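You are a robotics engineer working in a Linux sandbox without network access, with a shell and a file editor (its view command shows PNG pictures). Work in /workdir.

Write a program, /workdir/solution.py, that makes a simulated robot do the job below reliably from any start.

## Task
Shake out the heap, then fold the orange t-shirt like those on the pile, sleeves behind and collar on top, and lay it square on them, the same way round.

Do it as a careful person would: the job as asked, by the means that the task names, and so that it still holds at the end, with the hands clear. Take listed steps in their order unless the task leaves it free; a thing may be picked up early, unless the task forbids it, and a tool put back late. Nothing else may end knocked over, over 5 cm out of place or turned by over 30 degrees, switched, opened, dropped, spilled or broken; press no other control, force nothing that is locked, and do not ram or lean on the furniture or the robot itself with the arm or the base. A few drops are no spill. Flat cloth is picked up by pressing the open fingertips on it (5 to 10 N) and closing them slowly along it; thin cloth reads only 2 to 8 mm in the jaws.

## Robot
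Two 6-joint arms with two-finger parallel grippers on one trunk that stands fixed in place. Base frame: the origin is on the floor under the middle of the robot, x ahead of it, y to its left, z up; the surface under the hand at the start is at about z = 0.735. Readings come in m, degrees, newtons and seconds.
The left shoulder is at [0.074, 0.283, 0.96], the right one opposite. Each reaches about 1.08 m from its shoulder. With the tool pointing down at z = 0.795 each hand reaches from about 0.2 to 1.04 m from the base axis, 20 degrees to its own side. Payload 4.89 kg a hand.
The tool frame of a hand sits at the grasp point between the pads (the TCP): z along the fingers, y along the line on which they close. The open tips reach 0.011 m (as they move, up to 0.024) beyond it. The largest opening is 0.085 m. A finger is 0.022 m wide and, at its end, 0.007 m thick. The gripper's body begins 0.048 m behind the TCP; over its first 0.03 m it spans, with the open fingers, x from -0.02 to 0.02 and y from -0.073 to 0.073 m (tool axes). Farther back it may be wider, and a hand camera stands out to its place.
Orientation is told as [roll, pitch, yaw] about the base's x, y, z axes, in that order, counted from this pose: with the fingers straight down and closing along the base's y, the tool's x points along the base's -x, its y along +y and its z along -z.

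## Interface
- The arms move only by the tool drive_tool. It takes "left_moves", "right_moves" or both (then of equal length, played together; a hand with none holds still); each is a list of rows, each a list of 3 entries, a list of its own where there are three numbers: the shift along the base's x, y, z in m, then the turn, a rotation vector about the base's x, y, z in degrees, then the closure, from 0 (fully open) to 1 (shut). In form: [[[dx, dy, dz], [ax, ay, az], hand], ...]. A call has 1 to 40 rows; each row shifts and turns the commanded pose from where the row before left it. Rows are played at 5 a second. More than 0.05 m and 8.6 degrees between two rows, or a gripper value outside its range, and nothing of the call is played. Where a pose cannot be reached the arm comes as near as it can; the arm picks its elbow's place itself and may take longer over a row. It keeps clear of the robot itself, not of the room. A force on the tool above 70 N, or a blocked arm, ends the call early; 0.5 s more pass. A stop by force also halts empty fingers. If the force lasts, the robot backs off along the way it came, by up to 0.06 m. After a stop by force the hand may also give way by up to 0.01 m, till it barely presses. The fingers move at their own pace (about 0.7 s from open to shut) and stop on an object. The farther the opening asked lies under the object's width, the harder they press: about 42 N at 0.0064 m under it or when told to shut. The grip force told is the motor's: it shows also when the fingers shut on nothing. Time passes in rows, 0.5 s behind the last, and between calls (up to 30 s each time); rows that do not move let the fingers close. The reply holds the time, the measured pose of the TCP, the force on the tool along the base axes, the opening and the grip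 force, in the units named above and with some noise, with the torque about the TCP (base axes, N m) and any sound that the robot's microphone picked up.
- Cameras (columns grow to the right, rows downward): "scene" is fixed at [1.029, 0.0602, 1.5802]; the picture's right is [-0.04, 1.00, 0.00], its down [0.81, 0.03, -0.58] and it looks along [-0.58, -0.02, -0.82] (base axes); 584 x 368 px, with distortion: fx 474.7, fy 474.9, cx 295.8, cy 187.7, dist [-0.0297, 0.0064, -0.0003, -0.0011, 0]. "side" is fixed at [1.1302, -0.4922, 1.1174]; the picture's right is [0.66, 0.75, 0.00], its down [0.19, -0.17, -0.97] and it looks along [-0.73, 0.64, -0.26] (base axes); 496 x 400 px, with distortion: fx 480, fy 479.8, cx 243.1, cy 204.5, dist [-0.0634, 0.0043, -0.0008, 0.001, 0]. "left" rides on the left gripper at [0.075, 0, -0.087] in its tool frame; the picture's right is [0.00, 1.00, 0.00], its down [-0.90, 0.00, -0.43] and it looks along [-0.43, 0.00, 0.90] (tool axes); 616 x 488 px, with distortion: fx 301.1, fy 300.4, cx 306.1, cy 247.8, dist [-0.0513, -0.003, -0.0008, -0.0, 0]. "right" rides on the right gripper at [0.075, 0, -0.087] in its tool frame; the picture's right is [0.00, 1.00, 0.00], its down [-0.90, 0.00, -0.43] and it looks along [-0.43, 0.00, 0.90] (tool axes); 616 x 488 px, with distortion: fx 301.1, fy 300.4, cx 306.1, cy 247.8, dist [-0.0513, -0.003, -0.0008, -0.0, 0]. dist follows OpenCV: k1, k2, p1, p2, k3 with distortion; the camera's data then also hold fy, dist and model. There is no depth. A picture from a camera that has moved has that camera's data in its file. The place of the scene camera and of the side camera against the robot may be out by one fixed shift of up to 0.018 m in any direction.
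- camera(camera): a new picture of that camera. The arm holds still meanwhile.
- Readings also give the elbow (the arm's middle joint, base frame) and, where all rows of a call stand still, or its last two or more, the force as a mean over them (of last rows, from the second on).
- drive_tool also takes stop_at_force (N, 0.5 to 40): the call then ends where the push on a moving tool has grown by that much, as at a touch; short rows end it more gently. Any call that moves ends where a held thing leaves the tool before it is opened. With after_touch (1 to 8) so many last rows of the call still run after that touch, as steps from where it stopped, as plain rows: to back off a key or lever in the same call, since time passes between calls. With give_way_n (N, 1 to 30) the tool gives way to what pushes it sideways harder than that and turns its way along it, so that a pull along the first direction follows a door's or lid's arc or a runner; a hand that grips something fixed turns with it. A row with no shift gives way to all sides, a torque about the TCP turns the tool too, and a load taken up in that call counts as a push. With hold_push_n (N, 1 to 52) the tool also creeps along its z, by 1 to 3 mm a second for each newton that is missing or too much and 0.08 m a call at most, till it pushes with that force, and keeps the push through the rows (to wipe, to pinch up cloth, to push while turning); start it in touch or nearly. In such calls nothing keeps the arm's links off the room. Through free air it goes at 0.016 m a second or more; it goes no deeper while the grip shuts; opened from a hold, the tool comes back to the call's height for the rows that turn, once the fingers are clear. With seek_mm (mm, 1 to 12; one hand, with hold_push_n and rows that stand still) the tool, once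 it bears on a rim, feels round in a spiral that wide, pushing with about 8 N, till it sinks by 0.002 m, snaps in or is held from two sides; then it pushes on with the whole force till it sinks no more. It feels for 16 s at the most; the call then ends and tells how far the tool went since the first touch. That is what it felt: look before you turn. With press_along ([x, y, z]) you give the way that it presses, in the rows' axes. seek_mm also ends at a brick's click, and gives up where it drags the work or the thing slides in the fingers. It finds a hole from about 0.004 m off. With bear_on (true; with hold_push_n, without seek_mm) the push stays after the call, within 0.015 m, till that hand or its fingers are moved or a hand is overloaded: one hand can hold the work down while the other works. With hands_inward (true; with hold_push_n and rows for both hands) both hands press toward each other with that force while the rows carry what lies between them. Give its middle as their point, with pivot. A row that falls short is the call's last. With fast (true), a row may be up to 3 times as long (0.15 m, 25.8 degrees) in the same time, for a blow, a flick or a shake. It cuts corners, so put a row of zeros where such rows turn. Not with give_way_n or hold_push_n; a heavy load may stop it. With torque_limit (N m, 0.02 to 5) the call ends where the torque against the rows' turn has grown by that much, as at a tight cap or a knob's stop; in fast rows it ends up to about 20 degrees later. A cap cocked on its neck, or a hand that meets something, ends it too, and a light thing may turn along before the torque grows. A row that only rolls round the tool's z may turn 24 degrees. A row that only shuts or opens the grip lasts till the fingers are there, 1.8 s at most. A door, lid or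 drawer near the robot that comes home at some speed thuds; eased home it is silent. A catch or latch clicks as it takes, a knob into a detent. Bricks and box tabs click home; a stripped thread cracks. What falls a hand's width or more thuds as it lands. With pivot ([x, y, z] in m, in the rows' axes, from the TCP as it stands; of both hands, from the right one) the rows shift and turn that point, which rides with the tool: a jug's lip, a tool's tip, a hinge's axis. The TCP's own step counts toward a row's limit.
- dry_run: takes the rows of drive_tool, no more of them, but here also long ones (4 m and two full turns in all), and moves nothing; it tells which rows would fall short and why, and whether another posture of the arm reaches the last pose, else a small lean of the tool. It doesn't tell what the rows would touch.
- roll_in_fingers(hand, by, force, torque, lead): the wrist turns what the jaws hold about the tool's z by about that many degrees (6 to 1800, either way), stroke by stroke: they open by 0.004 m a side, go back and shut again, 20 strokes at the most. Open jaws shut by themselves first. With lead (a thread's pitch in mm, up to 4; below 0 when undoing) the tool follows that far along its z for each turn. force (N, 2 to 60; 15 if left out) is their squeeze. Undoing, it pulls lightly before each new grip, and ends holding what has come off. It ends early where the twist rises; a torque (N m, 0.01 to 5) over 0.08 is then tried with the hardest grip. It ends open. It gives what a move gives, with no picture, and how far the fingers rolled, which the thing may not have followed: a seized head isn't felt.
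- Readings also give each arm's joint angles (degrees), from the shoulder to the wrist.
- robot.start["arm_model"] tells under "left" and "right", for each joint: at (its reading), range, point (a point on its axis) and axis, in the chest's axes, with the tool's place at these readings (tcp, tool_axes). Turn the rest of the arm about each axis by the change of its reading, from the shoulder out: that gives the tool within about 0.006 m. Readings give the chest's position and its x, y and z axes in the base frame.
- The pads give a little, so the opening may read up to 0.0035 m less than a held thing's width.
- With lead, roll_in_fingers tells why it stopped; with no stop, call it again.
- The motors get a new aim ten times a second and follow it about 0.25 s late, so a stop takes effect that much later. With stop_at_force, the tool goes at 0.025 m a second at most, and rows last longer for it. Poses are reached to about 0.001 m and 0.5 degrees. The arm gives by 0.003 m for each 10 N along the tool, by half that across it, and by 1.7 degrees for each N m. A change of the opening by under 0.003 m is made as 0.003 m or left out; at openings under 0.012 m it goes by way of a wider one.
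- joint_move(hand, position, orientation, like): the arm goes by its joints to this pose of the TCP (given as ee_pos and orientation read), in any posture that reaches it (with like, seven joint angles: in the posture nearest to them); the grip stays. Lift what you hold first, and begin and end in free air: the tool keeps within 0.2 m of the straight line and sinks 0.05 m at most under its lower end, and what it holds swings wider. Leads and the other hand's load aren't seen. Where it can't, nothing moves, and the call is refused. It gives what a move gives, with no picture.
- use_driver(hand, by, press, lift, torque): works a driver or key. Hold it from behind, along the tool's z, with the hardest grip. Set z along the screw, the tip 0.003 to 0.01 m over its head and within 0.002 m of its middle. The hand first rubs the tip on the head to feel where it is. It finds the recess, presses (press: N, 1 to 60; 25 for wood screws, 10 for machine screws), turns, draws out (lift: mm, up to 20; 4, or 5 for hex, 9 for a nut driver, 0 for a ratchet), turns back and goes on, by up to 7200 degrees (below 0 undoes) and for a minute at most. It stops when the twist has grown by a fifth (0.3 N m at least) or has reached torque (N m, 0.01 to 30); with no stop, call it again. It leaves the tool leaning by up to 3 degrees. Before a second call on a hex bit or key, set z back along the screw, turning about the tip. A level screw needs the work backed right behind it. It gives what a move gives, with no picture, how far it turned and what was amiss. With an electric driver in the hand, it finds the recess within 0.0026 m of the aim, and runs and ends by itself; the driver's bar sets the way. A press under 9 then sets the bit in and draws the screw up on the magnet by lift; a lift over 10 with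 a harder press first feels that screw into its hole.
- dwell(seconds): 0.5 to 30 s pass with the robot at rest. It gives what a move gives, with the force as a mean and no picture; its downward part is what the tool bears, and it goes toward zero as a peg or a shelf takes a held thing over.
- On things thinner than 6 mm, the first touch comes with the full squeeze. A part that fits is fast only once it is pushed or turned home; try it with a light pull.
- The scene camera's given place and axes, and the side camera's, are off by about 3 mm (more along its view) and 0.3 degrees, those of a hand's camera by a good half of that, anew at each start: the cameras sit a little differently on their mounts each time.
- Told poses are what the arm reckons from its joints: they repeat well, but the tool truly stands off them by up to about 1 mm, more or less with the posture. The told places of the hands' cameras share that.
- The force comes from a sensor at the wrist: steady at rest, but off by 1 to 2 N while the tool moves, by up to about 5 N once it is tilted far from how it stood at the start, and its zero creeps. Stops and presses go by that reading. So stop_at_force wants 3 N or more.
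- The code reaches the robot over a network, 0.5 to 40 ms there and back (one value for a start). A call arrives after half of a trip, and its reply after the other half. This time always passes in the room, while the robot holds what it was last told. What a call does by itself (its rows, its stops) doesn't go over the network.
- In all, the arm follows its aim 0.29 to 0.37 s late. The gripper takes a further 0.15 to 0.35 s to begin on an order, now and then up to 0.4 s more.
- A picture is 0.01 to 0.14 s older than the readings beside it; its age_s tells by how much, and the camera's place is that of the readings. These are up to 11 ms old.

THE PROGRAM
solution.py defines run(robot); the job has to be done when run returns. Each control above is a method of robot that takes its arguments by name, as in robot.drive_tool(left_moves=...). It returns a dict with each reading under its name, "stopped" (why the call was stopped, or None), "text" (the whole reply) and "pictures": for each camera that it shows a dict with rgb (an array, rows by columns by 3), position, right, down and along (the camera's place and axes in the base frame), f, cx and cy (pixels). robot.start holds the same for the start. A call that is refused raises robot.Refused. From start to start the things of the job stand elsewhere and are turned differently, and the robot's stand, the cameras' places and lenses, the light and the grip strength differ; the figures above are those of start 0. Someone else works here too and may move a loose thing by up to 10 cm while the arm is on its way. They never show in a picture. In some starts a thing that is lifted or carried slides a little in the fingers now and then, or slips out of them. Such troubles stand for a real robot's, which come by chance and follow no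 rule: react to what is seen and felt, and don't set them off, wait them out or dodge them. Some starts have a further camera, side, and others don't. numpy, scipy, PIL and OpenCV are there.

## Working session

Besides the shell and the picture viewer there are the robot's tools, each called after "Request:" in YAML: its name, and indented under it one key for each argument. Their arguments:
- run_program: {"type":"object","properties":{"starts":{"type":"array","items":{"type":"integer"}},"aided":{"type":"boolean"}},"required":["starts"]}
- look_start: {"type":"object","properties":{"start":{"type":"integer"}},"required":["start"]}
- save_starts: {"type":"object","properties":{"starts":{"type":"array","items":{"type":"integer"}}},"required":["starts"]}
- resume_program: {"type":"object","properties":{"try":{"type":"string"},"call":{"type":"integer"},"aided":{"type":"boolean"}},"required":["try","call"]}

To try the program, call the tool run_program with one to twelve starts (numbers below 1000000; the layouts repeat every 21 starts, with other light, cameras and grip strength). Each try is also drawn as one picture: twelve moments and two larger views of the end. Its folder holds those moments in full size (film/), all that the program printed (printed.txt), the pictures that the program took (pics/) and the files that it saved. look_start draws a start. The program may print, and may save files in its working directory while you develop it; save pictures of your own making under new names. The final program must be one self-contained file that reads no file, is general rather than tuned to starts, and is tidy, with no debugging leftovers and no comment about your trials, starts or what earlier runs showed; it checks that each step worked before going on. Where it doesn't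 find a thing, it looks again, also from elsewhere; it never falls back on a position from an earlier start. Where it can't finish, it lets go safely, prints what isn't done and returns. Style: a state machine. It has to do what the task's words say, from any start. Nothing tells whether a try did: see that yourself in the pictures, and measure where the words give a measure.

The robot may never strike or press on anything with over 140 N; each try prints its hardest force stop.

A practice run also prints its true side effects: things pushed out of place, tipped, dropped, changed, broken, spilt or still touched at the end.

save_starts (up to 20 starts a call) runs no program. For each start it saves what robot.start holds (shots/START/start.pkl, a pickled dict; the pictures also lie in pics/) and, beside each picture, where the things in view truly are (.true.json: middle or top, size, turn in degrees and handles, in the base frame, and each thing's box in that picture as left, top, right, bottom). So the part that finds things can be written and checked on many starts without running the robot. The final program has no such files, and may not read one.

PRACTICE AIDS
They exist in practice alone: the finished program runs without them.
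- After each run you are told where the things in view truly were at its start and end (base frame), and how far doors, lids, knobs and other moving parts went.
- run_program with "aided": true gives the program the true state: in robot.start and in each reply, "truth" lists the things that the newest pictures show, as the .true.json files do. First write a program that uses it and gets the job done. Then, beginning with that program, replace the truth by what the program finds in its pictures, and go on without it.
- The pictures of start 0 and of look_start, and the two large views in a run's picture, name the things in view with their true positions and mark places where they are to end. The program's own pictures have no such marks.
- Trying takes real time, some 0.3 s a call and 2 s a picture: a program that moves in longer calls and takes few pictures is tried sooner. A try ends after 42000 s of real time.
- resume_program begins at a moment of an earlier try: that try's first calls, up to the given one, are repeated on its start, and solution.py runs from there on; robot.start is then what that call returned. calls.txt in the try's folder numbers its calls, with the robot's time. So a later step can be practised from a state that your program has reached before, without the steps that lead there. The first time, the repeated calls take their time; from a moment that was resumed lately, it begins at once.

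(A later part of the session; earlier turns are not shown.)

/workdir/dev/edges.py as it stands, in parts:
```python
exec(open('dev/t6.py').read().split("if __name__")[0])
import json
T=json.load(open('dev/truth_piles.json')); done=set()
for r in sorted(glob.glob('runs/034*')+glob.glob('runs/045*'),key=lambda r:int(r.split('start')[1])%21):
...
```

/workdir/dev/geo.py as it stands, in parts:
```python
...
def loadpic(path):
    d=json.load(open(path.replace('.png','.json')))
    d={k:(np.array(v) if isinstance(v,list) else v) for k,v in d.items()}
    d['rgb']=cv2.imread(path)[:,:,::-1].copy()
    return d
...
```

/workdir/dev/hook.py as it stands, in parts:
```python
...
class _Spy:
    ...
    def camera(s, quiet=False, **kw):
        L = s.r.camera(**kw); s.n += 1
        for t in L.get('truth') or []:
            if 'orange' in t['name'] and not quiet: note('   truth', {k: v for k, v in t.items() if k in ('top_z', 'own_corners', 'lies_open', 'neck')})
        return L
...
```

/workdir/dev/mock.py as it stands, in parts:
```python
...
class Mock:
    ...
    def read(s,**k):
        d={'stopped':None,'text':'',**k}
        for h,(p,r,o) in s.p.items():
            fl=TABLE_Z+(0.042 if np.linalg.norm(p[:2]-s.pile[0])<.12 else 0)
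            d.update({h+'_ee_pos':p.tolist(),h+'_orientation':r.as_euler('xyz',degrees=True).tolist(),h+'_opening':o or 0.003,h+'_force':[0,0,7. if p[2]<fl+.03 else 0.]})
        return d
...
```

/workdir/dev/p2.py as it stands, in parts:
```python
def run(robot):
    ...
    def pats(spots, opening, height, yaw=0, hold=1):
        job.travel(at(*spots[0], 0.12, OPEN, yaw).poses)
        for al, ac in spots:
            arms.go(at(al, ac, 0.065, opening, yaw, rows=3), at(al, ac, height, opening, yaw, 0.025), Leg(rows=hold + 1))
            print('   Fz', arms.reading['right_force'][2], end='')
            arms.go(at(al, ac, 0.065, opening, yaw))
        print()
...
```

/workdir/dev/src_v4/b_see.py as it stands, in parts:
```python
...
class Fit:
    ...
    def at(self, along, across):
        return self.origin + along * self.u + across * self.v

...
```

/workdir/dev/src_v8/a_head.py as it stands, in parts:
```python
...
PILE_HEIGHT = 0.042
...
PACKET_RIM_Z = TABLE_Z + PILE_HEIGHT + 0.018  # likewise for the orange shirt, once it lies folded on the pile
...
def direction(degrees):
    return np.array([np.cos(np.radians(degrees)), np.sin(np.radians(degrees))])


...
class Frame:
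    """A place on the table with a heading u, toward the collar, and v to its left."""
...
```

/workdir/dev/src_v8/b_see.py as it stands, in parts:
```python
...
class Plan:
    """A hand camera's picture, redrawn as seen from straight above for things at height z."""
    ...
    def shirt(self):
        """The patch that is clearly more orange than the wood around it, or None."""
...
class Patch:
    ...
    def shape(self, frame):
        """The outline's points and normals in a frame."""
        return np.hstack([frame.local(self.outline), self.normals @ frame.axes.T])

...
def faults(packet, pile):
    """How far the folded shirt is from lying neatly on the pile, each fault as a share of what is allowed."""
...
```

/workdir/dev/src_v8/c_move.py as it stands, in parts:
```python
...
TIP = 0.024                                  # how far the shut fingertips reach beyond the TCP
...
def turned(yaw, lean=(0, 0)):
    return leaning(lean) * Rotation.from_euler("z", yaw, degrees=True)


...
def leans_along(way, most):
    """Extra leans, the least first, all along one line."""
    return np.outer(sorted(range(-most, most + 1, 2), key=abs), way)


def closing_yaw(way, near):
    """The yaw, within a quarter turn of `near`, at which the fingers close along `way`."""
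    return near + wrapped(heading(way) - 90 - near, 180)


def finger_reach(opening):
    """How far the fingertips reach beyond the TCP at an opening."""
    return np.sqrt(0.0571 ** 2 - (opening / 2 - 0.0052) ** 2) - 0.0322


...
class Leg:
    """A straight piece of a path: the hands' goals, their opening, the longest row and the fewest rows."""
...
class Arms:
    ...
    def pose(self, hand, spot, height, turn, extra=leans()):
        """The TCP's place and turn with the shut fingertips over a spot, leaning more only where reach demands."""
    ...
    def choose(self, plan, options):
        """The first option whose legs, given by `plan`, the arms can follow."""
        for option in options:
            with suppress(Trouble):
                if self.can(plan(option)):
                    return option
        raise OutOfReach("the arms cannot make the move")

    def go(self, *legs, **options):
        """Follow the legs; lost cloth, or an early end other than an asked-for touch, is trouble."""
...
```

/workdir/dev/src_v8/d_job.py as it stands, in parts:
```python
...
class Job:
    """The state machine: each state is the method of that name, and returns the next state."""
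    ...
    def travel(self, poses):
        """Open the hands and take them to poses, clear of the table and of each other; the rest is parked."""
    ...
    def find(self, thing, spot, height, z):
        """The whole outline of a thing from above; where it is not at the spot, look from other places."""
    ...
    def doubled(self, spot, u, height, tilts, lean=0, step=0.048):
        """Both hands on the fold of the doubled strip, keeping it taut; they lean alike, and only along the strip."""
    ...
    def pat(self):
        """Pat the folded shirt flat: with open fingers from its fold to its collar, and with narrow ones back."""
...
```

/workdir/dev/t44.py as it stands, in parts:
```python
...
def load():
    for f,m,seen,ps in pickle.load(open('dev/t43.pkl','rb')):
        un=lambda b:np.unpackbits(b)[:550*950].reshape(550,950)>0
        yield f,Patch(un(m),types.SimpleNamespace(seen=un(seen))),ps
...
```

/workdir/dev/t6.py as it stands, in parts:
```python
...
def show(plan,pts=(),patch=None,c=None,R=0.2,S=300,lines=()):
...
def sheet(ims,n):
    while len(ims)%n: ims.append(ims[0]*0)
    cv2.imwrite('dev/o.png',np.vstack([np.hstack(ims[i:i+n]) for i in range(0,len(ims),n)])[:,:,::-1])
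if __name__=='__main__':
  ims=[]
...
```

View /workdir/dev/o.png

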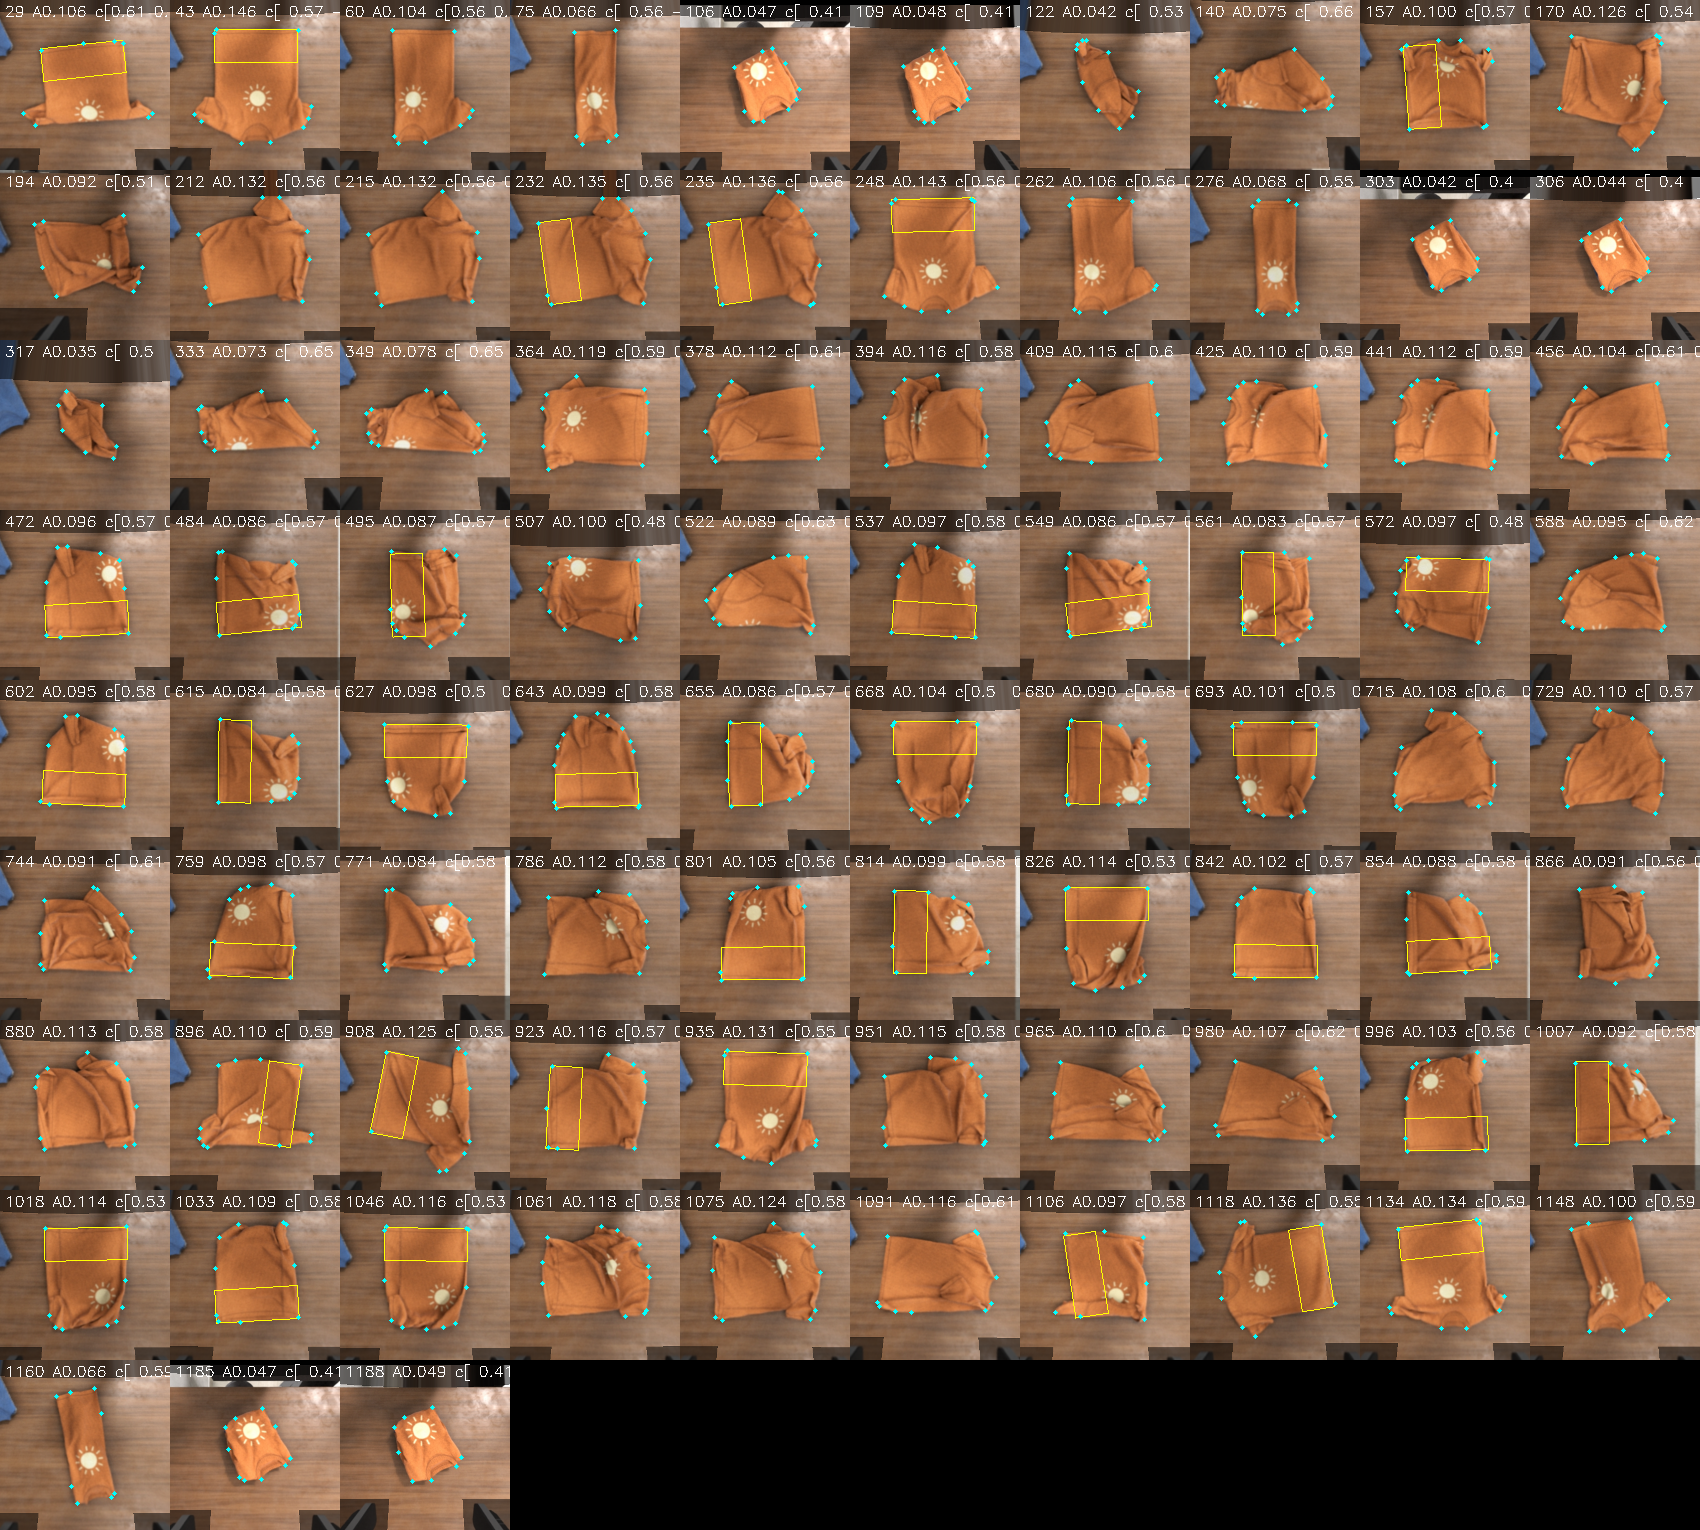

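```bash
cd /workdir && cat dev/t6.py | head -40; cat dev/probe.py dev/pp.sh dev/rs.sh 2>/dev/null | head -60; cat > dev/t60.py <<'E'
exec(open('dev/t6.py').read().split("if __name__")[0])
import json
T=json.load(open('dev/truth_piles.json')); ims=[]
for st,n in (('12605',108),('12608',106),('12608',274),('12611',110),('12612',117),('12612',449),('12613',109),('12613',306),('12614',109),('12614',327),('12614',503),('12609',104)):
    x,y,a=T[st]; F=Frame((x,y),direction(a+90)); h=np.array([0.11,0.0915])
    pl=Plan(loadpic(f'runs/049_start{st}/pics/{n:03d}_right.png'),PACKET_RIM_Z); s=pl.shirt(); sh=s.shape(F)
    out=[]
    for sg in (1,-1):
        m=sh[:,3]*sg>0.7; side=sh[m,1]*sg; al=sh[m,0]
        out.append((round(np.median(side)*1000),round(np.percentile(side,98)*1000),round(al[np.argmax(side)]*1000)))
    m=sh[:,2]<-0.7; side=-sh[m,0]
    print(st,n,'L med,p98,at',out[0],'R',out[1],'fold',round(np.median(side)*1000),round(np.percentile(side,98)*1000))
    im=show(pl,c=F.origin,R=0.16,S=400,lines=[np.array([F.at(a*h[0],b*h[1]) for a,b in ((1,1),(1,-1),(-1,-1),(-1,1))])]); cv2.putText(im,f'{st} {n}',(4,18),0,0.6,(255,255,255),2); ims.append(im)
sheet(ims,4)
E
python3 dev/t60.py; grep -n "^PILE\b" -B1 -A3 src/b_see.py; sed -n 125,175p src/b_see.py
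```

```text
import sys,glob,time; sys.path.insert(0,'dev')
from geo import loadpic
exec(open('src/a_head.py').read()+open('src/b_see.py').read())
PILE_Z=TABLE_Z+PILE_HEIGHT; PILE_TOP=PILE_RIM_Z; PACKET_TOP=PACKET_RIM_Z
def show(plan,pts=(),patch=None,c=None,R=0.2,S=300,lines=()):
    im=plan.rgb.copy(); im[~plan.seen]*=0.5; im=im.astype(np.uint8)
    c=patch.centre if c is None else c
    k=S/(2*R); M=np.array([[CELL*k,0,(ORIGIN[1]-c[1]+R)*k],[0,CELL*k,(ORIGIN[0]-c[0]+R)*k]])
    im=cv2.warpAffine(im,M,(S,S),flags=cv2.INTER_CUBIC); px=lambda p:(int(round((p[1]-c[1]+R)*k)),int(round((p[0]-c[0]+R)*k)))
    if patch is not None:
        for p in patch.outline[::2]: cv2.circle(im,px(p),0,(0,255,0),-1)
    for l in lines: cv2.polylines(im,[np.array([px(p) for p in l])],True,(255,255,0),1)
    for p,col in pts: cv2.circle(im,px(p),2,col,-1)
    return im
def sheet(ims,n):
    while len(ims)%n: ims.append(ims[0]*0)
    cv2.imwrite('dev/o.png',np.vstack([np.hstack(ims[i:i+n]) for i in range(0,len(ims),n)])[:,:,::-1])
if __name__=='__main__':
  ims=[]
  for s in range(21,31):
    fs=sorted(glob.glob(f'runs/009_start{s}/pics/*.png')); t=time.time()
    L=Plan(loadpic(fs[-4]),TABLE_Z); R=Plan(loadpic(fs[-3]),TABLE_Z)
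    print(s,R.edge(0,(-0.5,-0.05),(0.55,0.12)),L.edge(0,(-0.2,0.15),(0.55,0.12)),L.edge(1,(0.42,0.8),(0.1,0.75)),[None if p is None else (p.centre.round(3),round(p.area,4),p.whole) for p in (L.shirt(),R.shirt())])
    pl=Plan(loadpic(fs[-1])); p=pl.shirt()
    tr=[l for l in open(f'runs/009_start{s}/printed.txt') if l.startswith('cam')][-1]; tr=eval(tr[tr.index('{'):])
    a=np.array(tr['own_corners'][2][:2]); b=np.array(tr['own_corners'][3][:2]); u=unit(b-a); v=left_of(u)
    ims.append(show(pl,[(q,(0,255,255)) for q in p.corners()]+[(a,(255,0,0)),(b,(255,0,0)),(a-0.01*u-0.012*v,(0,0,255)),(b+0.014*u,(0,0,255))],p,R=0.17,S=340))
  print(time.time()-t)
  sheet(ims,5)


def run(robot):
    job = Job(robot)
    def tell(reply):
        for t in reply.get("truth") or []:
            print(t)
    tell(robot.camera(camera="right"))
    job.find_pile = None
    shirt = job.find(Plan.shirt, np.array([0.42, -0.36]), 0.5, PACKET_RIM_Z)
    tell(robot.camera(camera="right"))
    # low oblique views with the left camera
    for dx, dy in ((0.0, 0.27), (0.27, 0.12)):
        try:
            away = np.array([dx, dy])
            turn = turned(heading(-away), -35 * unit(away))
            cam = np.array([*(shirt.centre + away), TABLE_Z + 0.19])
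            tip = cam - turn.apply(CAMERA)
            tip[2] = max(tip[2], TABLE_Z + 0.13)
            job.travel({"left": job.arms.pose("left", tip[:2], tip[2] - TABLE_Z, turn)})
            robot.camera(camera="left")
        except Exception as e:
            print("skip", e)
#!/bin/bash
# pp.sh: build a probe from src; the probe's steps come on stdin
cd /workdir; { cat src/a_head.py src/b_see.py src/c_move.py src/d_job.py; sed 's/robot.camera(camera="right")\["truth"\]/sum((robot.camera(camera=c)["truth"] for c in robot.start.get("cams", CAMS)), [])/; s/^    shot(.start.)$//' dev/p2.py; echo 'CAMS = ("scene", "right", "left")'; echo 'PROGRAM = """'; cat; echo '"""'; } > solution.py; python3 -m py_compile solution.py
#!/bin/bash
# rs.sh SOURCE 'dict(...)' [extra]: build a resume experiment
cd /workdir; printf "\nSOURCE='$1'\nVARIANT=$2\n" > /tmp/v.py; dev/mk.sh dev/x3.py /tmp/v.py $3
12605 108 L med,p98,at (89, 108, 61) R (86, 98, 71) fold 113 115
12608 106 L med,p98,at (82, 100, 66) R (86, 89, 35) fold 101 107
12608 274 L med,p98,at (78, 85, 50) R (94, 109, 82) fold 105 108
12611 110 L med,p98,at (89, 99, 56) R (84, 92, 46) fold 112 117
12612 117 L med,p98,at (79, 83, 79) R (82, 95, 65) fold 114 116
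12612 449 L med,p98,at (81, 89, 51) R (90, 107, 66) fold 111 113
12613 109 L med,p98,at (88, 97, 50) R (96, 109, 46) fold 115 120
12613 306 L med,p98,at (87, 100, 49) R (82, 85, -75) fold 115 119
12614 109 L med,p98,at (82, 94, 65) R (104, 114, 63) fold 113 116
12614 327 L med,p98,at (87, 100, 62) R (95, 102, 55) fold 119 122
12614 503 L med,p98,at (84, 102, 77) R (84, 91, 72) fold 114 118
12609 104 L med,p98,at (87, 100, 66) R (93, 99, 45) fold 113 116
187-HEM = FLAT[FLAT[:, 0] < 0.13 - SHIRT_LENGTH]
188:PILE = outline([(0.096, 0), (0.099, 0.025), (0.107, 0.049), (0.095, 0.066), (0.086, 0.09), (0, 0.088),
189-                (-0.101, 0.082), (-0.107, 0.06), (-0.11, 0)])
190-
191-
class Patch:
    """A thing's area in a plan view."""

    def __init__(self, mask, plan):
        self.mask, self.plan = mask, plan
        self.points = GRID[mask]
        self.centre = self.points.mean(axis=0)
        self.area = area_of(mask)
        contours = cv2.findContours(mask.astype(np.uint8), cv2.RETR_EXTERNAL, cv2.CHAIN_APPROX_NONE)[0]
        line = max(contours, key=len)[:, 0, ::-1] * CELL + ORIGIN
        normals = normals_of(line, 3)
        normals *= np.sign(np.sum(normals * (line - self.centre)))
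        true_edge = morph(plan.seen, cv2.MORPH_ERODE, 0.004)[cells(line)]
        self.whole = true_edge.mean() > 0.995
        self.outline, self.normals = (line + normals * CELL / 2)[true_edge], normals[true_edge]

    def inward(self, point, radius=0.025):
        """The direction from a point of the outline into the cloth."""
        near = self.points[distance(self.points, point) < radius]
        return unit(near.mean(axis=0) - point)

    def rim(self, start, way):
        """Where the patch ends, going from a point within it."""
        offset = self.points - start
        ahead = np.sort(offset[np.abs(offset @ left_of(way)) < 0.008] @ way)
        return start + way * (ahead[-4] + CELL / 2 if len(ahead) > 4 else 0)

    def shape(self, frame):
        """The outline's points and normals in a frame."""
        return np.hstack([frame.local(self.outline), self.normals @ frame.axes.T])

    def corners(self):
        hull = cv2.convexHull(self.outline.astype(np.float32))
        return cv2.approxPolyDP(hull, 0.006, True)[:, 0].astype(float)

    def print_spot(self):
        """The middle of the pale print on the shirt's front, or None if it does not show."""
        plan, inner = self.plan, morph(self.mask, cv2.MORPH_ERODE, 0.008)
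        pale = inner & (plan.warmth < 0.5 * np.median(plan.warmth[inner])) & (
            plan.rgb[..., 1] > 1.2 * np.median(plan.rgb[..., 1][inner]))
        return GRID[largest(pale)].mean(axis=0) if area_of(pale) > 0.0015 else None


def outline(left, right=None):
    """Points and outward normals all round a shape, from the corners of its left and mirrored right half."""
    corners = np.vstack([left, np.array(right or left)[-2::-1] * [1, -1]])
    run = np.r_[0, np.cumsum(np.linalg.norm(np.diff(corners, axis=0), axis=1))]
    steps = np.arange(0, run[-1], 0.004)
    line = np.column_stack([np.interp(steps, run, corners[:, k]) for k in (0, 1)])
    return np.hstack([line, normals_of(line)])
```

View /workdir/dev/o.png

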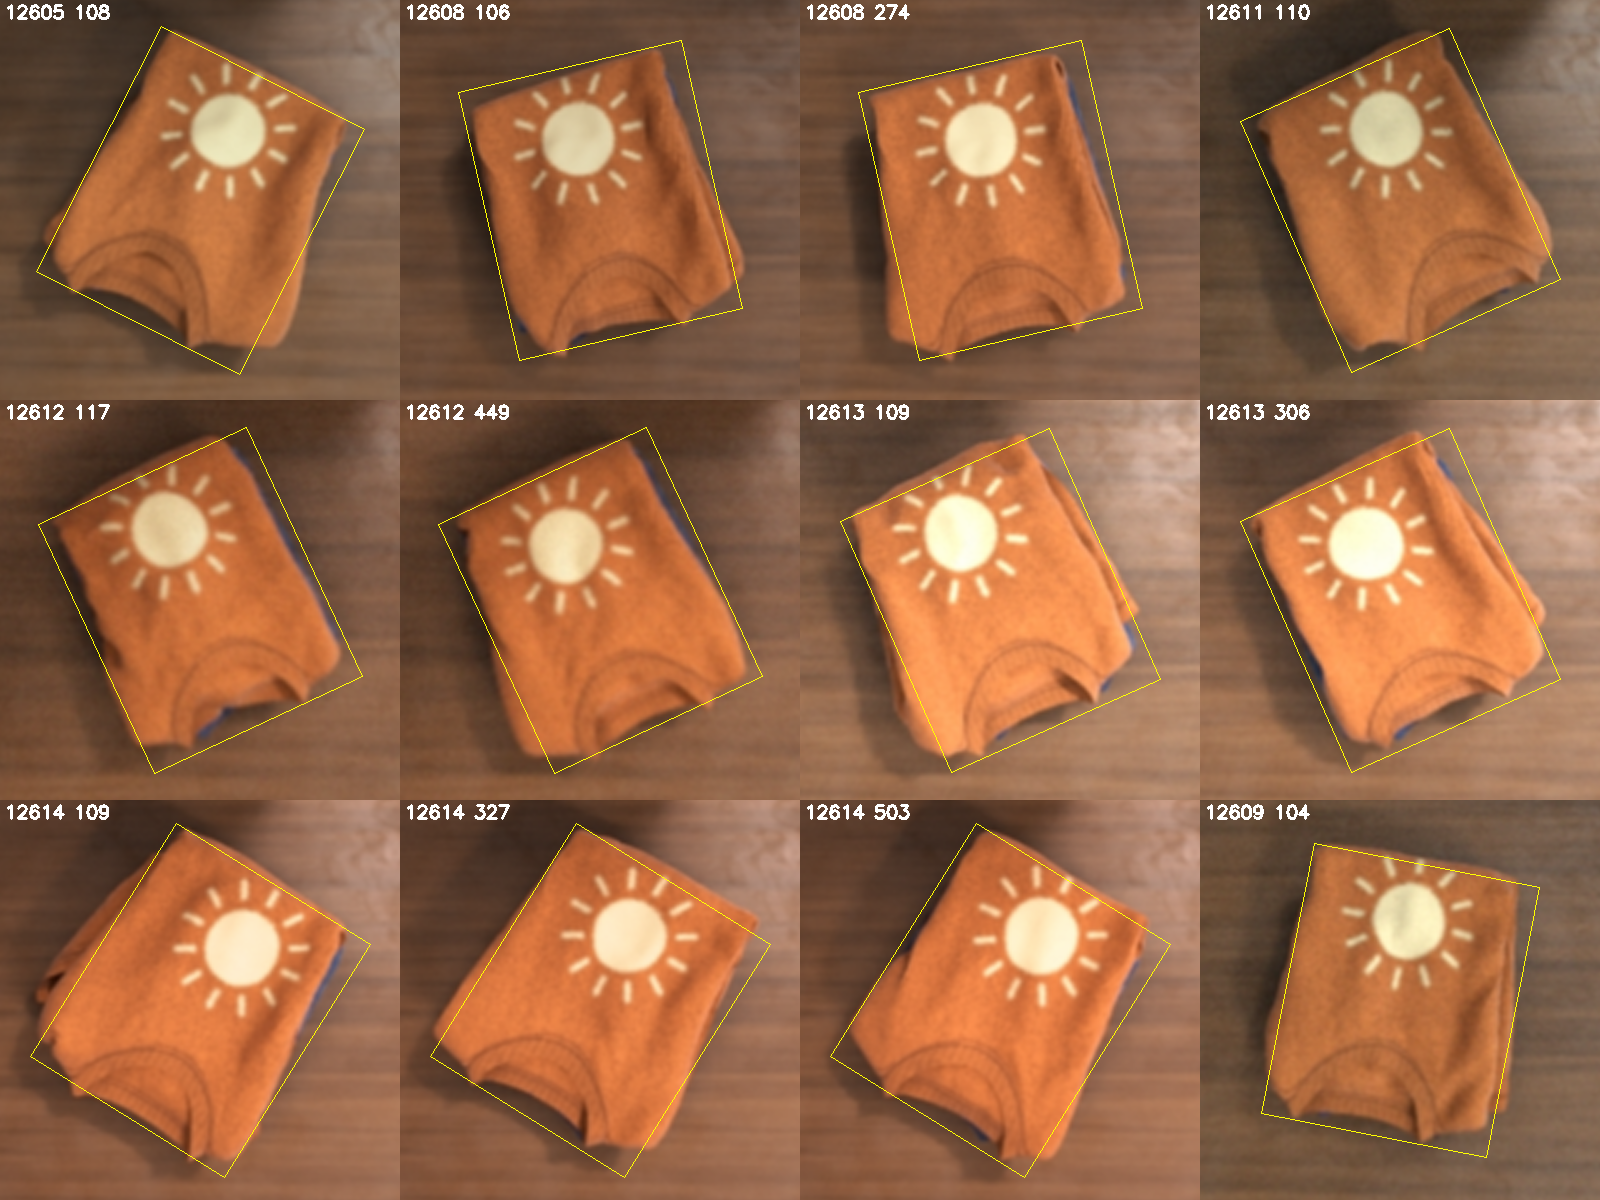

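```bash
cd /workdir; for s in 12605 12608 12611 12612 12613 12614; do echo == $s; sed -n 80,98p runs/049_start$s/calls.txt | tr '\n' ';'; echo; done; ls runs/049_start12605/pics | head -40 | tr '\n' ' '; cat dev/mk.sh; cat dev/x3.py | head -70
```

```text
== 12605
80 132.0 s drive_tool;81 139.7 s drive_tool;82 139.7 s dry_run;83 142.2 s drive_tool;84 142.3 s camera;85 142.5 s dry_run;86 144.0 s drive_tool;87 144.0 s camera;88 144.2 s dry_run;89 145.7 s drive_tool;90 147.6 s drive_tool;91 149.1 s drive_tool;92 150.0 s drive_tool;93 150.9 s drive_tool;94 152.7 s drive_tool;95 160.6 s drive_tool;96 162.5 s drive_tool;97 162.5 s dry_run;98 165.7 s drive_tool;
== 12608
80 137.3 s dry_run;81 139.8 s drive_tool;82 139.8 s camera;83 139.9 s dry_run;84 141.4 s drive_tool;85 141.4 s camera;86 141.6 s dry_run;87 143.5 s drive_tool;88 145.8 s drive_tool;89 147.3 s drive_tool;90 148.2 s drive_tool;91 149.1 s drive_tool;92 150.2 s drive_tool;93 157.6 s drive_tool;94 159.5 s drive_tool;95 159.5 s dry_run;96 162.7 s drive_tool;97 162.7 s camera;98 163.1 s dry_run;
== 12611
80 124.3 s drive_tool;81 130.7 s drive_tool;82 132.3 s drive_tool;83 140.0 s drive_tool;84 140.0 s dry_run;85 142.5 s drive_tool;86 142.5 s camera;87 142.7 s dry_run;88 144.2 s drive_tool;89 144.2 s camera;90 144.4 s dry_run;91 145.9 s drive_tool;92 147.5 s drive_tool;93 148.9 s drive_tool;94 149.8 s drive_tool;95 151.0 s drive_tool;96 158.7 s drive_tool;97 160.5 s drive_tool;98 160.5 s dry_run;
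== 12612
80 112.8 s drive_tool;81 112.9 s camera;82 113.0 s camera;83 116.5 s drive_tool;84 118.7 s drive_tool;85 118.7 s dry_run;86 123.7 s drive_tool;87 124.5 s drive_tool;88 130.9 s drive_tool;89 132.5 s drive_tool;90 140.1 s drive_tool;91 140.2 s dry_run;92 142.6 s drive_tool;93 142.6 s camera;94 142.8 s dry_run;95 144.2 s drive_tool;96 144.2 s camera;97 144.5 s dry_run;98 146.1 s drive_tool;
== 12613
80 129.5 s drive_tool;81 131.2 s drive_tool;82 138.8 s drive_tool;83 138.9 s dry_run;84 141.5 s drive_tool;85 141.5 s camera;86 141.7 s dry_run;87 143.1 s drive_tool;88 143.1 s camera;89 143.3 s dry_run;90 144.6 s drive_tool;91 146.4 s drive_tool;92 147.8 s drive_tool;93 148.7 s drive_tool;94 150.4 s drive_tool;95 157.9 s drive_tool;96 159.9 s drive_tool;97 160.0 s dry_run;98 162.8 s drive_tool;
== 12614
80 128.0 s drive_tool;81 129.7 s drive_tool;82 137.3 s drive_tool;83 137.4 s dry_run;84 139.8 s drive_tool;85 139.9 s camera;86 140.1 s dry_run;87 141.5 s drive_tool;88 141.6 s camera;89 141.8 s dry_run;90 143.0 s drive_tool;91 144.9 s drive_tool;92 146.4 s drive_tool;93 147.3 s drive_tool;94 148.2 s drive_tool;95 150.4 s drive_tool;96 158.1 s drive_tool;97 160.2 s drive_tool;98 160.2 s dry_run;
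000_left.json 000_left.png 000_right.json 000_right.png 000_scene.json 000_scene.png 000_side.json 000_side.png 003_left.json 003_left.png 004_right.json 004_right.png 005_right.json 005_right.png 009_left.json 009_left.png 012_left.json 012_left.png 013_right.json 013_right.png 029_left.json 029_left.png 032_left.json 032_left.png 033_right.json 033_right.png 043_left.json 043_left.png 046_right.json 046_right.png 047_left.json 047_left.png 060_left.json 060_left.png 063_left.json 063_left.png 064_right.json 064_right.png 075_left.json 075_left.png #!/bin/bash
# mk.sh [extra files]: development build
cd /workdir; cat src/a_head.py src/b_see.py src/c_move.py src/d_job.py dev/hook.py "$@" > solution.py; python3 -m py_compile solution.py; date
SNAP=False
import os,re
def setup(job):
    global GRIP_SPAN,GRIP_WIDTH
    globals().update(VARIANT)
    log=open(f'/workdir/runs/{SOURCE}/log.txt').read()
    x,y,a=map(float,re.findall(r'^pile \[\s*(\S+)\s+(\S+?)\s*\] (\S+)',log,re.M)[0]); e=re.findall(r'^edges \S+ \S+ (\S+) lane (\S+) (\S+)',log,re.M)[0]
    job.arms.wall_y,job.hem_x,job.lane_y=map(float,e); job.shakes=1
    job.pile=f=Fit.__new__(Fit); f.origin=np.array([x,y]); f.u=direction(a); f.v=left_of(f.u)
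    job.shirt=job.arms.view('left',0.739).shirt(); job.where=job.shirt.centre
    job.fit=fit_whole(job.shirt,STRIP,job.shirt.print_spot()); assert job.fit.error<0.007
    job.first=State.STACK; note('variant',VARIANT)
    job.take_back=job.recover=job.fetch_pile=lambda: State.END
```

```bash
cd /workdir && cat > dev/x5.py <<'E'


NUDGE = dict(opening=0.025, low=-0.008, high=0.002, over=0.006, lean=0)


def square_up(self):
    pile, arms = self.pile, self.arms
    shape = self.shirt.shape(pile)
    for side in (1, -1):
        edge = shape[side * shape[:, 3] > 0.7]
        along, out = edge[:, 0], side * edge[:, 1]
        line = min(np.median(out), 0.088)
        bulge = along[out > line + 0.006]
        print("side", side, "median", np.median(out).round(4), "max", out.max().round(4), "bulge",
              (bulge.min().round(3), bulge.max().round(3)) if len(bulge) else None)
        if len(bulge) < 5:
            continue
        clear = max(out.max(), 0.095) + 0.012
        path = ((clear, 0.06, 0.048), (clear, NUDGE["low"], 0.03), (0.094, NUDGE["low"], 0.01),
                (line - NUDGE["over"], NUDGE["high"], 0.01), (clear, NUDGE["high"] + 0.002, 0.02), (clear, 0.06, 0.048))
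        opening = NUDGE["opening"]

        def legs(spot, path):
            return [Leg({"right": arms.pose("right", pile.at(spot, side * (across + 0.011)),
                                            PILE_HEIGHT + height + finger_reach(opening) - TIP,
                                            turned(closing_yaw(pile.u, YAW), -side * NUDGE["lean"] * pile.v),
                                            leans_along(pile.u, 40))}, opening, step)
                    for across, height, step in path]

        count = int(np.ceil(np.ptp(bulge) / 0.05))
        spots = bulge.min() + (np.arange(count) + 0.5) * np.ptp(bulge) / count
        self.travel(legs(spots[0], [(clear, 0.13, 0.048)])[0].poses)
        for spot in spots:
            arms.go(*legs(spot, path))
            print("  nudged at", spot.round(3), arms.reading["right_force"])


YAW = -90


def run(robot):
    job = Job(robot)
    job.pile = Frame(POSE[:2], direction(POSE[2] + 90))
    job.hem_x, job.lane_y, job.shakes = 0.36, 0.0, 1

    def measure(tag):
        job.shirt = job.find(Plan.shirt, job.pile.origin, 0.5, PACKET_RIM_Z)
        sh, out = job.shirt.shape(job.pile), []
        for sg in (1, -1):
            side = sh[sh[:, 3] * sg > 0.7, 1] * sg
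            out.append((round(np.median(side) * 1000), round(np.percentile(side, 98) * 1000)))
        print(tag, np.round(np.ptp(sh[:, :2], axis=0) * 1000), out, np.round(list(faults(job.shirt, job.pile).values()), 2))
        for t in robot.camera(camera="right").get("truth") or []:
            if "orange" in str(t.get("name")):
                print("   ", {k: v for k, v in t.items() if k in ("middle", "size", "top")})

    measure("before")
    for step in STEPS:
        if step == "nudge":
            square_up(job)
        elif step == "pat":
            job.pat()
        measure(step)
E
cat > dev/nd.sh <<'E'
#!/bin/bash
# nd.sh START "steps" "NUDGE.update(...)"
cd /workdir; { cat src/a_head.py src/b_see.py src/c_move.py src/d_job.py dev/x5.py; python3 -c "
import json;print('POSE =',json.load(open('dev/truth_piles.json'))['$1'])"; echo "STEPS = '$2'.split()"; echo "$3"; } > solution.py; python3 -m py_compile solution.py; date
E
chmod +x dev/nd.sh; dev/nd.sh 12605 "nudge" ""
```

```text
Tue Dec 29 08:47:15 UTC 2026
```

Request:
resume_program:
  try: "049_start12605"
  call: 87
  aided: true

```text
start 12605: the program ran to its end; ended at 165 s after 15 calls; force stops 0; side effects: none; picture: runs/050_start12605/film.png
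truly, at the start (base frame, m): orange t-shirt middle [0.621, -0.002, 0.767], its own corners (two of the hem, then the upper outer ends) [[0.599, 0.074, 0.736], [0.623, 0.005, 0.736], [0.535, -0.072, 0.736], [0.684, 0.068, 0.736]], the middle of its top edge [0.617, -0.089, 0.74], 21% lying open; folded blue t-shirt middle [0.441, -0.456, 0.766], turned -117.0 degrees; folded grey t-shirt middle [0.438, -0.456, 0.745], turned -118.0 degrees
truly, at the end (base frame, m): orange t-shirt middle [0.436, -0.445, 0.789], its own corners (two of the hem, then the upper outer ends) [[0.54, -0.45, 0.786], [0.506, -0.546, 0.785], [0.47, -0.471, 0.803], [0.489, -0.472, 0.782]], the middle of its top edge [0.529, -0.495, 0.778], 27% lying open; folded blue t-shirt middle [0.44, -0.451, 0.766], turned -114.0 degrees; folded grey t-shirt middle [0.438, -0.456, 0.745], turned -118.0 degrees
before [225. 209.] [(89, 109), (86, 98)] [1.11 0.   1.32 0.98 0.35]
    {}
side 1 median 0.0894 max 0.1093 bulge (np.float64(-0.002), np.float64(0.08))
  nudged at 0.018 [0.2, 0.5, 0.3]
  nudged at 0.059 [0.4, -0.2, -0.4]
side -1 median 0.0856 max 0.0993 bulge (np.float64(0.041), np.float64(0.086))
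  nudged at 0.063 [0.0, -0.3, -0.1]
nudge [231. 200.] [(93, 113), (84, 86)] [0.91 0.   1.32 0.94 0.54]
    {}
```

```bash
cd /workdir; cat > dev/nv.py <<'E'
# nv.py run...: all overhead views of a nudge probe
exec(open('dev/t6.py').read().split("if __name__")[0])
import json
T=json.load(open('dev/truth_piles.json')); ims=[]
for r in sys.argv[1:]:
    x,y,a=T[r.split('start')[1]]; F=Frame((x,y),direction(a+90)); h=np.array([0.11,0.0915])
    fs=sorted(glob.glob(f'runs/{r}/pics/*_right.png'),key=lambda f:int(f.split('/')[-1].split('_')[0])); last=-9
    for f in fs:
        n=int(f.split('/')[-1].split('_')[0])
        if n==last+1 or n==0: continue
        last=n
        pl=Plan(loadpic(f),PACKET_RIM_Z)
        im=show(pl,c=F.origin,R=0.16,S=400,lines=[np.array([F.at(a*h[0],b*h[1]) for a,b in ((1,1),(1,-1),(-1,-1),(-1,1))])]); cv2.putText(im,f'{r} {n}',(4,18),0,0.6,(255,255,255),2); ims.append(im)
sheet(ims,min(4,len(ims)))
E
python3 dev/nv.py 050_start12605; ls runs/050_start12605/pics runs/050_start12605/film; cat runs/050_start12605/pics/*true.json | head -40
```

```text
runs/050_start12605/film:
00_0s.png
01_10s.png
02_23s.png
03_40s.png
04_55s.png
05_68s.png
06_80s.png
07_91s.png
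08_106s.png
09_130s.png
10_149s.png
11_165s.png

runs/050_start12605/pics:
109_right.json
109_right.png
112_right.json
112_right.png
113_right.json
113_right.png
125_right.json
125_right.png
126_right.json
126_right.pngcat: 'runs/050_start12605/pics/*true.json': No such file or directory
```

View /workdir/dev/o.png

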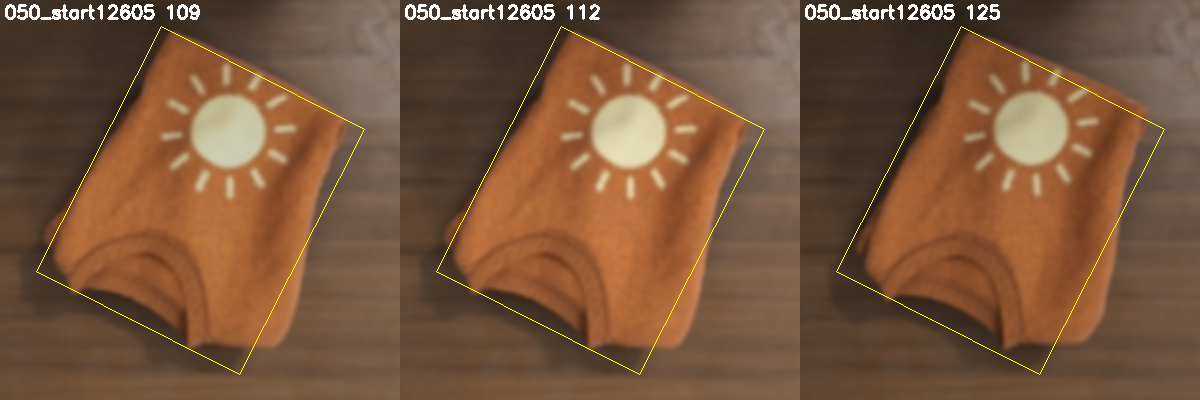

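View /workdir/runs/050_start12605/film.png

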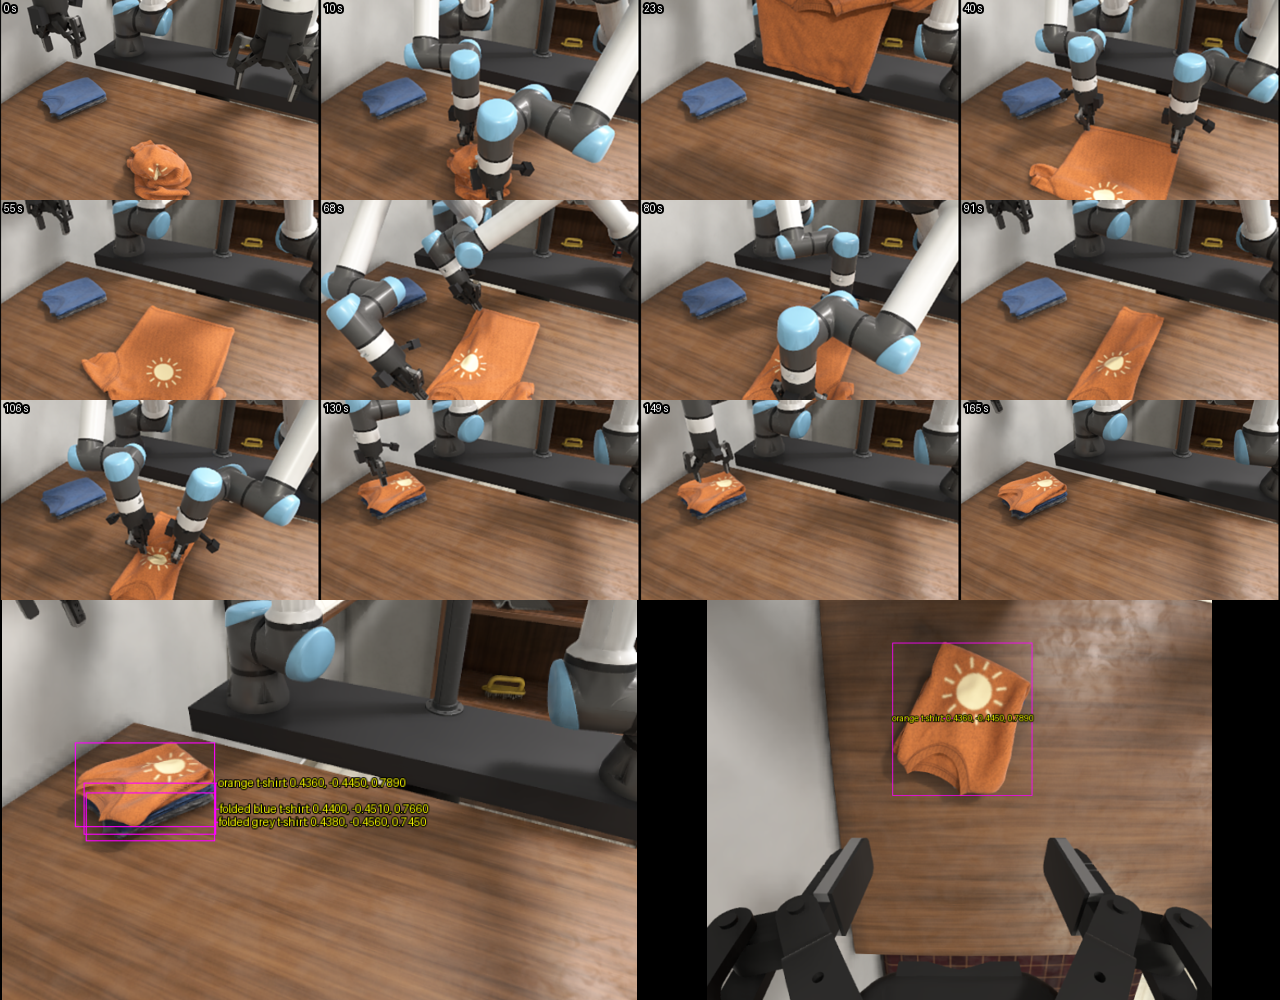

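```bash
cd /workdir && python3 - <<'E'
s=open('dev/x5.py').read()
s=s.replace('YAW = -90\n','''YAW = -90
SQ = dict(spots=(0.065,), half=0.078, height=0.003, tilts=(12, 12))


def squeeze(self):
    pile, arms = self.pile, self.arms

    def held(along, half, height, tilts, step):
        global GRIP_SPAN
        GRIP_SPAN = 2 * (half + 0.004)
        leg = self.doubled(pile.at(along, 0), pile.u, PILE_HEIGHT + height, tilts, 0, step)
        leg.opening = 0.0
        return leg

    def plan(tilts):
        return [held(along, half, height, tilts, step) for along in SQ["spots"] for half, height, step in (
            (0.128, 0.07, 0.048), (0.128, SQ["height"], 0.03), (SQ["half"], SQ["height"], 0.012),
            (SQ["half"], SQ["height"], 0.012), (0.115, SQ["height"] + 0.002, 0.015), (0.128, 0.07, 0.048))]

    self.travel(held(SQ["spots"][0], 0.13, 0.16, SQ["tilts"], 0.048).poses)
    tilts = arms.choose(plan, (SQ["tilts"], (20, 12), (28, 8)))
    print("tilts", tilts)
    arms.go(*plan(tilts))

''')
s=s.replace('''        elif step == "pat":''','''        elif step == "squeeze":
            squeeze(job)
        elif step == "pat":''')
s=s.replace('''        for t in robot.camera(camera="right").get("truth") or []:
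            if "orange" in str(t.get("name")):
                print("   ", {k: v for k, v in t.items() if k in ("middle", "size", "top")})''','''        for t in robot.camera(camera="right").get("truth") or []:
            if "orange" in str(t):
                print("   ", {k: v for k, v in t.items() if "size" in k or "top" == k[:3] or "mid" in k})''')
open('dev/x5.py','w').write(s)
E
dev/nd.sh 12605 "squeeze" "SQ.update(tilts=(4,4))"
```

```text
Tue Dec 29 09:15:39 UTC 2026
```

Request:
resume_program:
  try: "049_start12605"
  call: 87
  aided: true

```text
start 12605: the program ran to its end; ended at 158 s after 12 calls; force stops 0; side effects: none; picture: runs/051_start12605/film.png
truly, at the start (base frame, m): orange t-shirt middle [0.621, -0.002, 0.767], its own corners (two of the hem, then the upper outer ends) [[0.599, 0.074, 0.736], [0.623, 0.005, 0.736], [0.535, -0.072, 0.736], [0.684, 0.068, 0.736]], the middle of its top edge [0.617, -0.089, 0.74], 21% lying open; folded blue t-shirt middle [0.441, -0.456, 0.766], turned -117.0 degrees; folded grey t-shirt middle [0.438, -0.456, 0.745], turned -118.0 degrees
truly, at the end (base frame, m): orange t-shirt middle [0.437, -0.45, 0.79], its own corners (two of the hem, then the upper outer ends) [[0.541, -0.463, 0.787], [0.502, -0.551, 0.785], [0.469, -0.478, 0.803], [0.488, -0.48, 0.782]], the middle of its top edge [0.526, -0.507, 0.778], 27% lying open; folded blue t-shirt middle [0.441, -0.456, 0.766], turned -117.0 degrees; folded grey t-shirt middle [0.438, -0.456, 0.745], turned -118.0 degrees
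before [225. 208.] [(89, 108), (86, 99)] [1.08 0.   1.26 0.97 0.35]
    {'top_z': 0.812}
tilts (4, 4)
squeeze [225. 193.] [(89, 99), (86, 93)] [0.49 0.   0.68 0.72 0.32]
    {'top_z': 0.812}
```

```bash
cd /workdir; python3 dev/nv.py 051_start12605
```

```text
(no output)
```

View /workdir/dev/o.png

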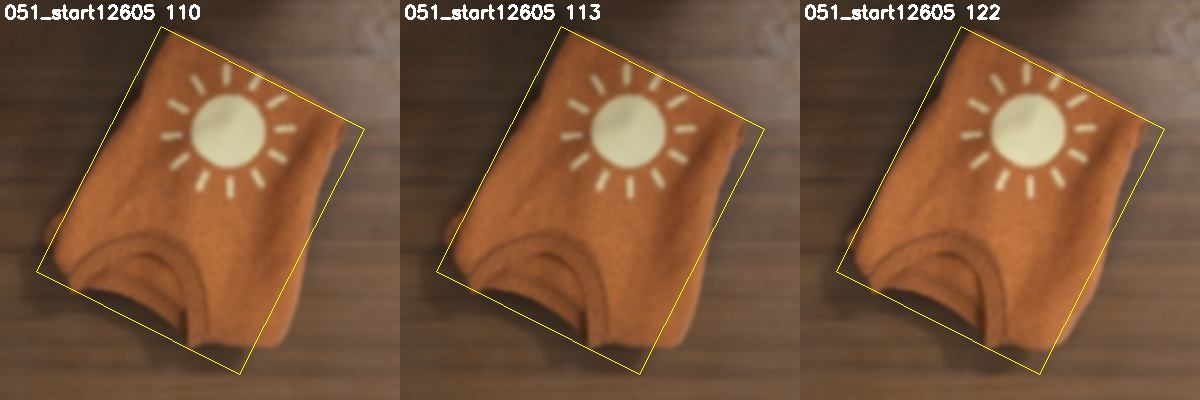

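```bash
cd /workdir && dev/nd.sh 12605 "squeeze squeeze" "SQ.update(tilts=(12,12), spots=(0.035,0.07), half=0.075)"
```

```text
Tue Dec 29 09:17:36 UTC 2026
```

Request:
resume_program:
  try: "049_start12605"
  call: 87
  aided: true

```text
start 12605: the program ran to its end; ended at 179 s after 20 calls; force stops 0; side effects: none; picture: runs/052_start12605/film.png
truly, at the start (base frame, m): orange t-shirt middle [0.621, -0.002, 0.767], its own corners (two of the hem, then the upper outer ends) [[0.599, 0.074, 0.736], [0.623, 0.005, 0.736], [0.535, -0.072, 0.736], [0.684, 0.068, 0.736]], the middle of its top edge [0.617, -0.089, 0.74], 21% lying open; folded blue t-shirt middle [0.441, -0.456, 0.766], turned -117.0 degrees; folded grey t-shirt middle [0.438, -0.456, 0.745], turned -118.0 degrees
truly, at the end (base frame, m): orange t-shirt middle [0.437, -0.451, 0.79], its own corners (two of the hem, then the upper outer ends) [[0.54, -0.464, 0.787], [0.501, -0.549, 0.783], [0.469, -0.479, 0.803], [0.487, -0.48, 0.782]], the middle of its top edge [0.527, -0.507, 0.778], 26% lying open; folded blue t-shirt middle [0.441, -0.456, 0.766], turned -117.0 degrees; folded grey t-shirt middle [0.438, -0.456, 0.745], turned -118.0 degrees
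before [225. 208.] [(89, 108), (86, 99)] [1.08 0.   1.26 0.97 0.35]
    {'top_z': 0.812}
tilts (12, 12)
squeeze [226. 183.] [(86, 93), (85, 90)] [0.34 0.   0.44 0.62 0.25]
    {'top_z': 0.816}
tilts (12, 12)
squeeze [226. 180.] [(85, 91), (85, 88)] [0.34 0.   0.38 0.57 0.24]
    {'top_z': 0.815}
```

```bash
cd /workdir && dev/nd.sh 12614 "squeeze squeeze" "SQ.update(tilts=(4,4), spots=(0.06,), half=0.078)"
```

```text
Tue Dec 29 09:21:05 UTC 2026
```

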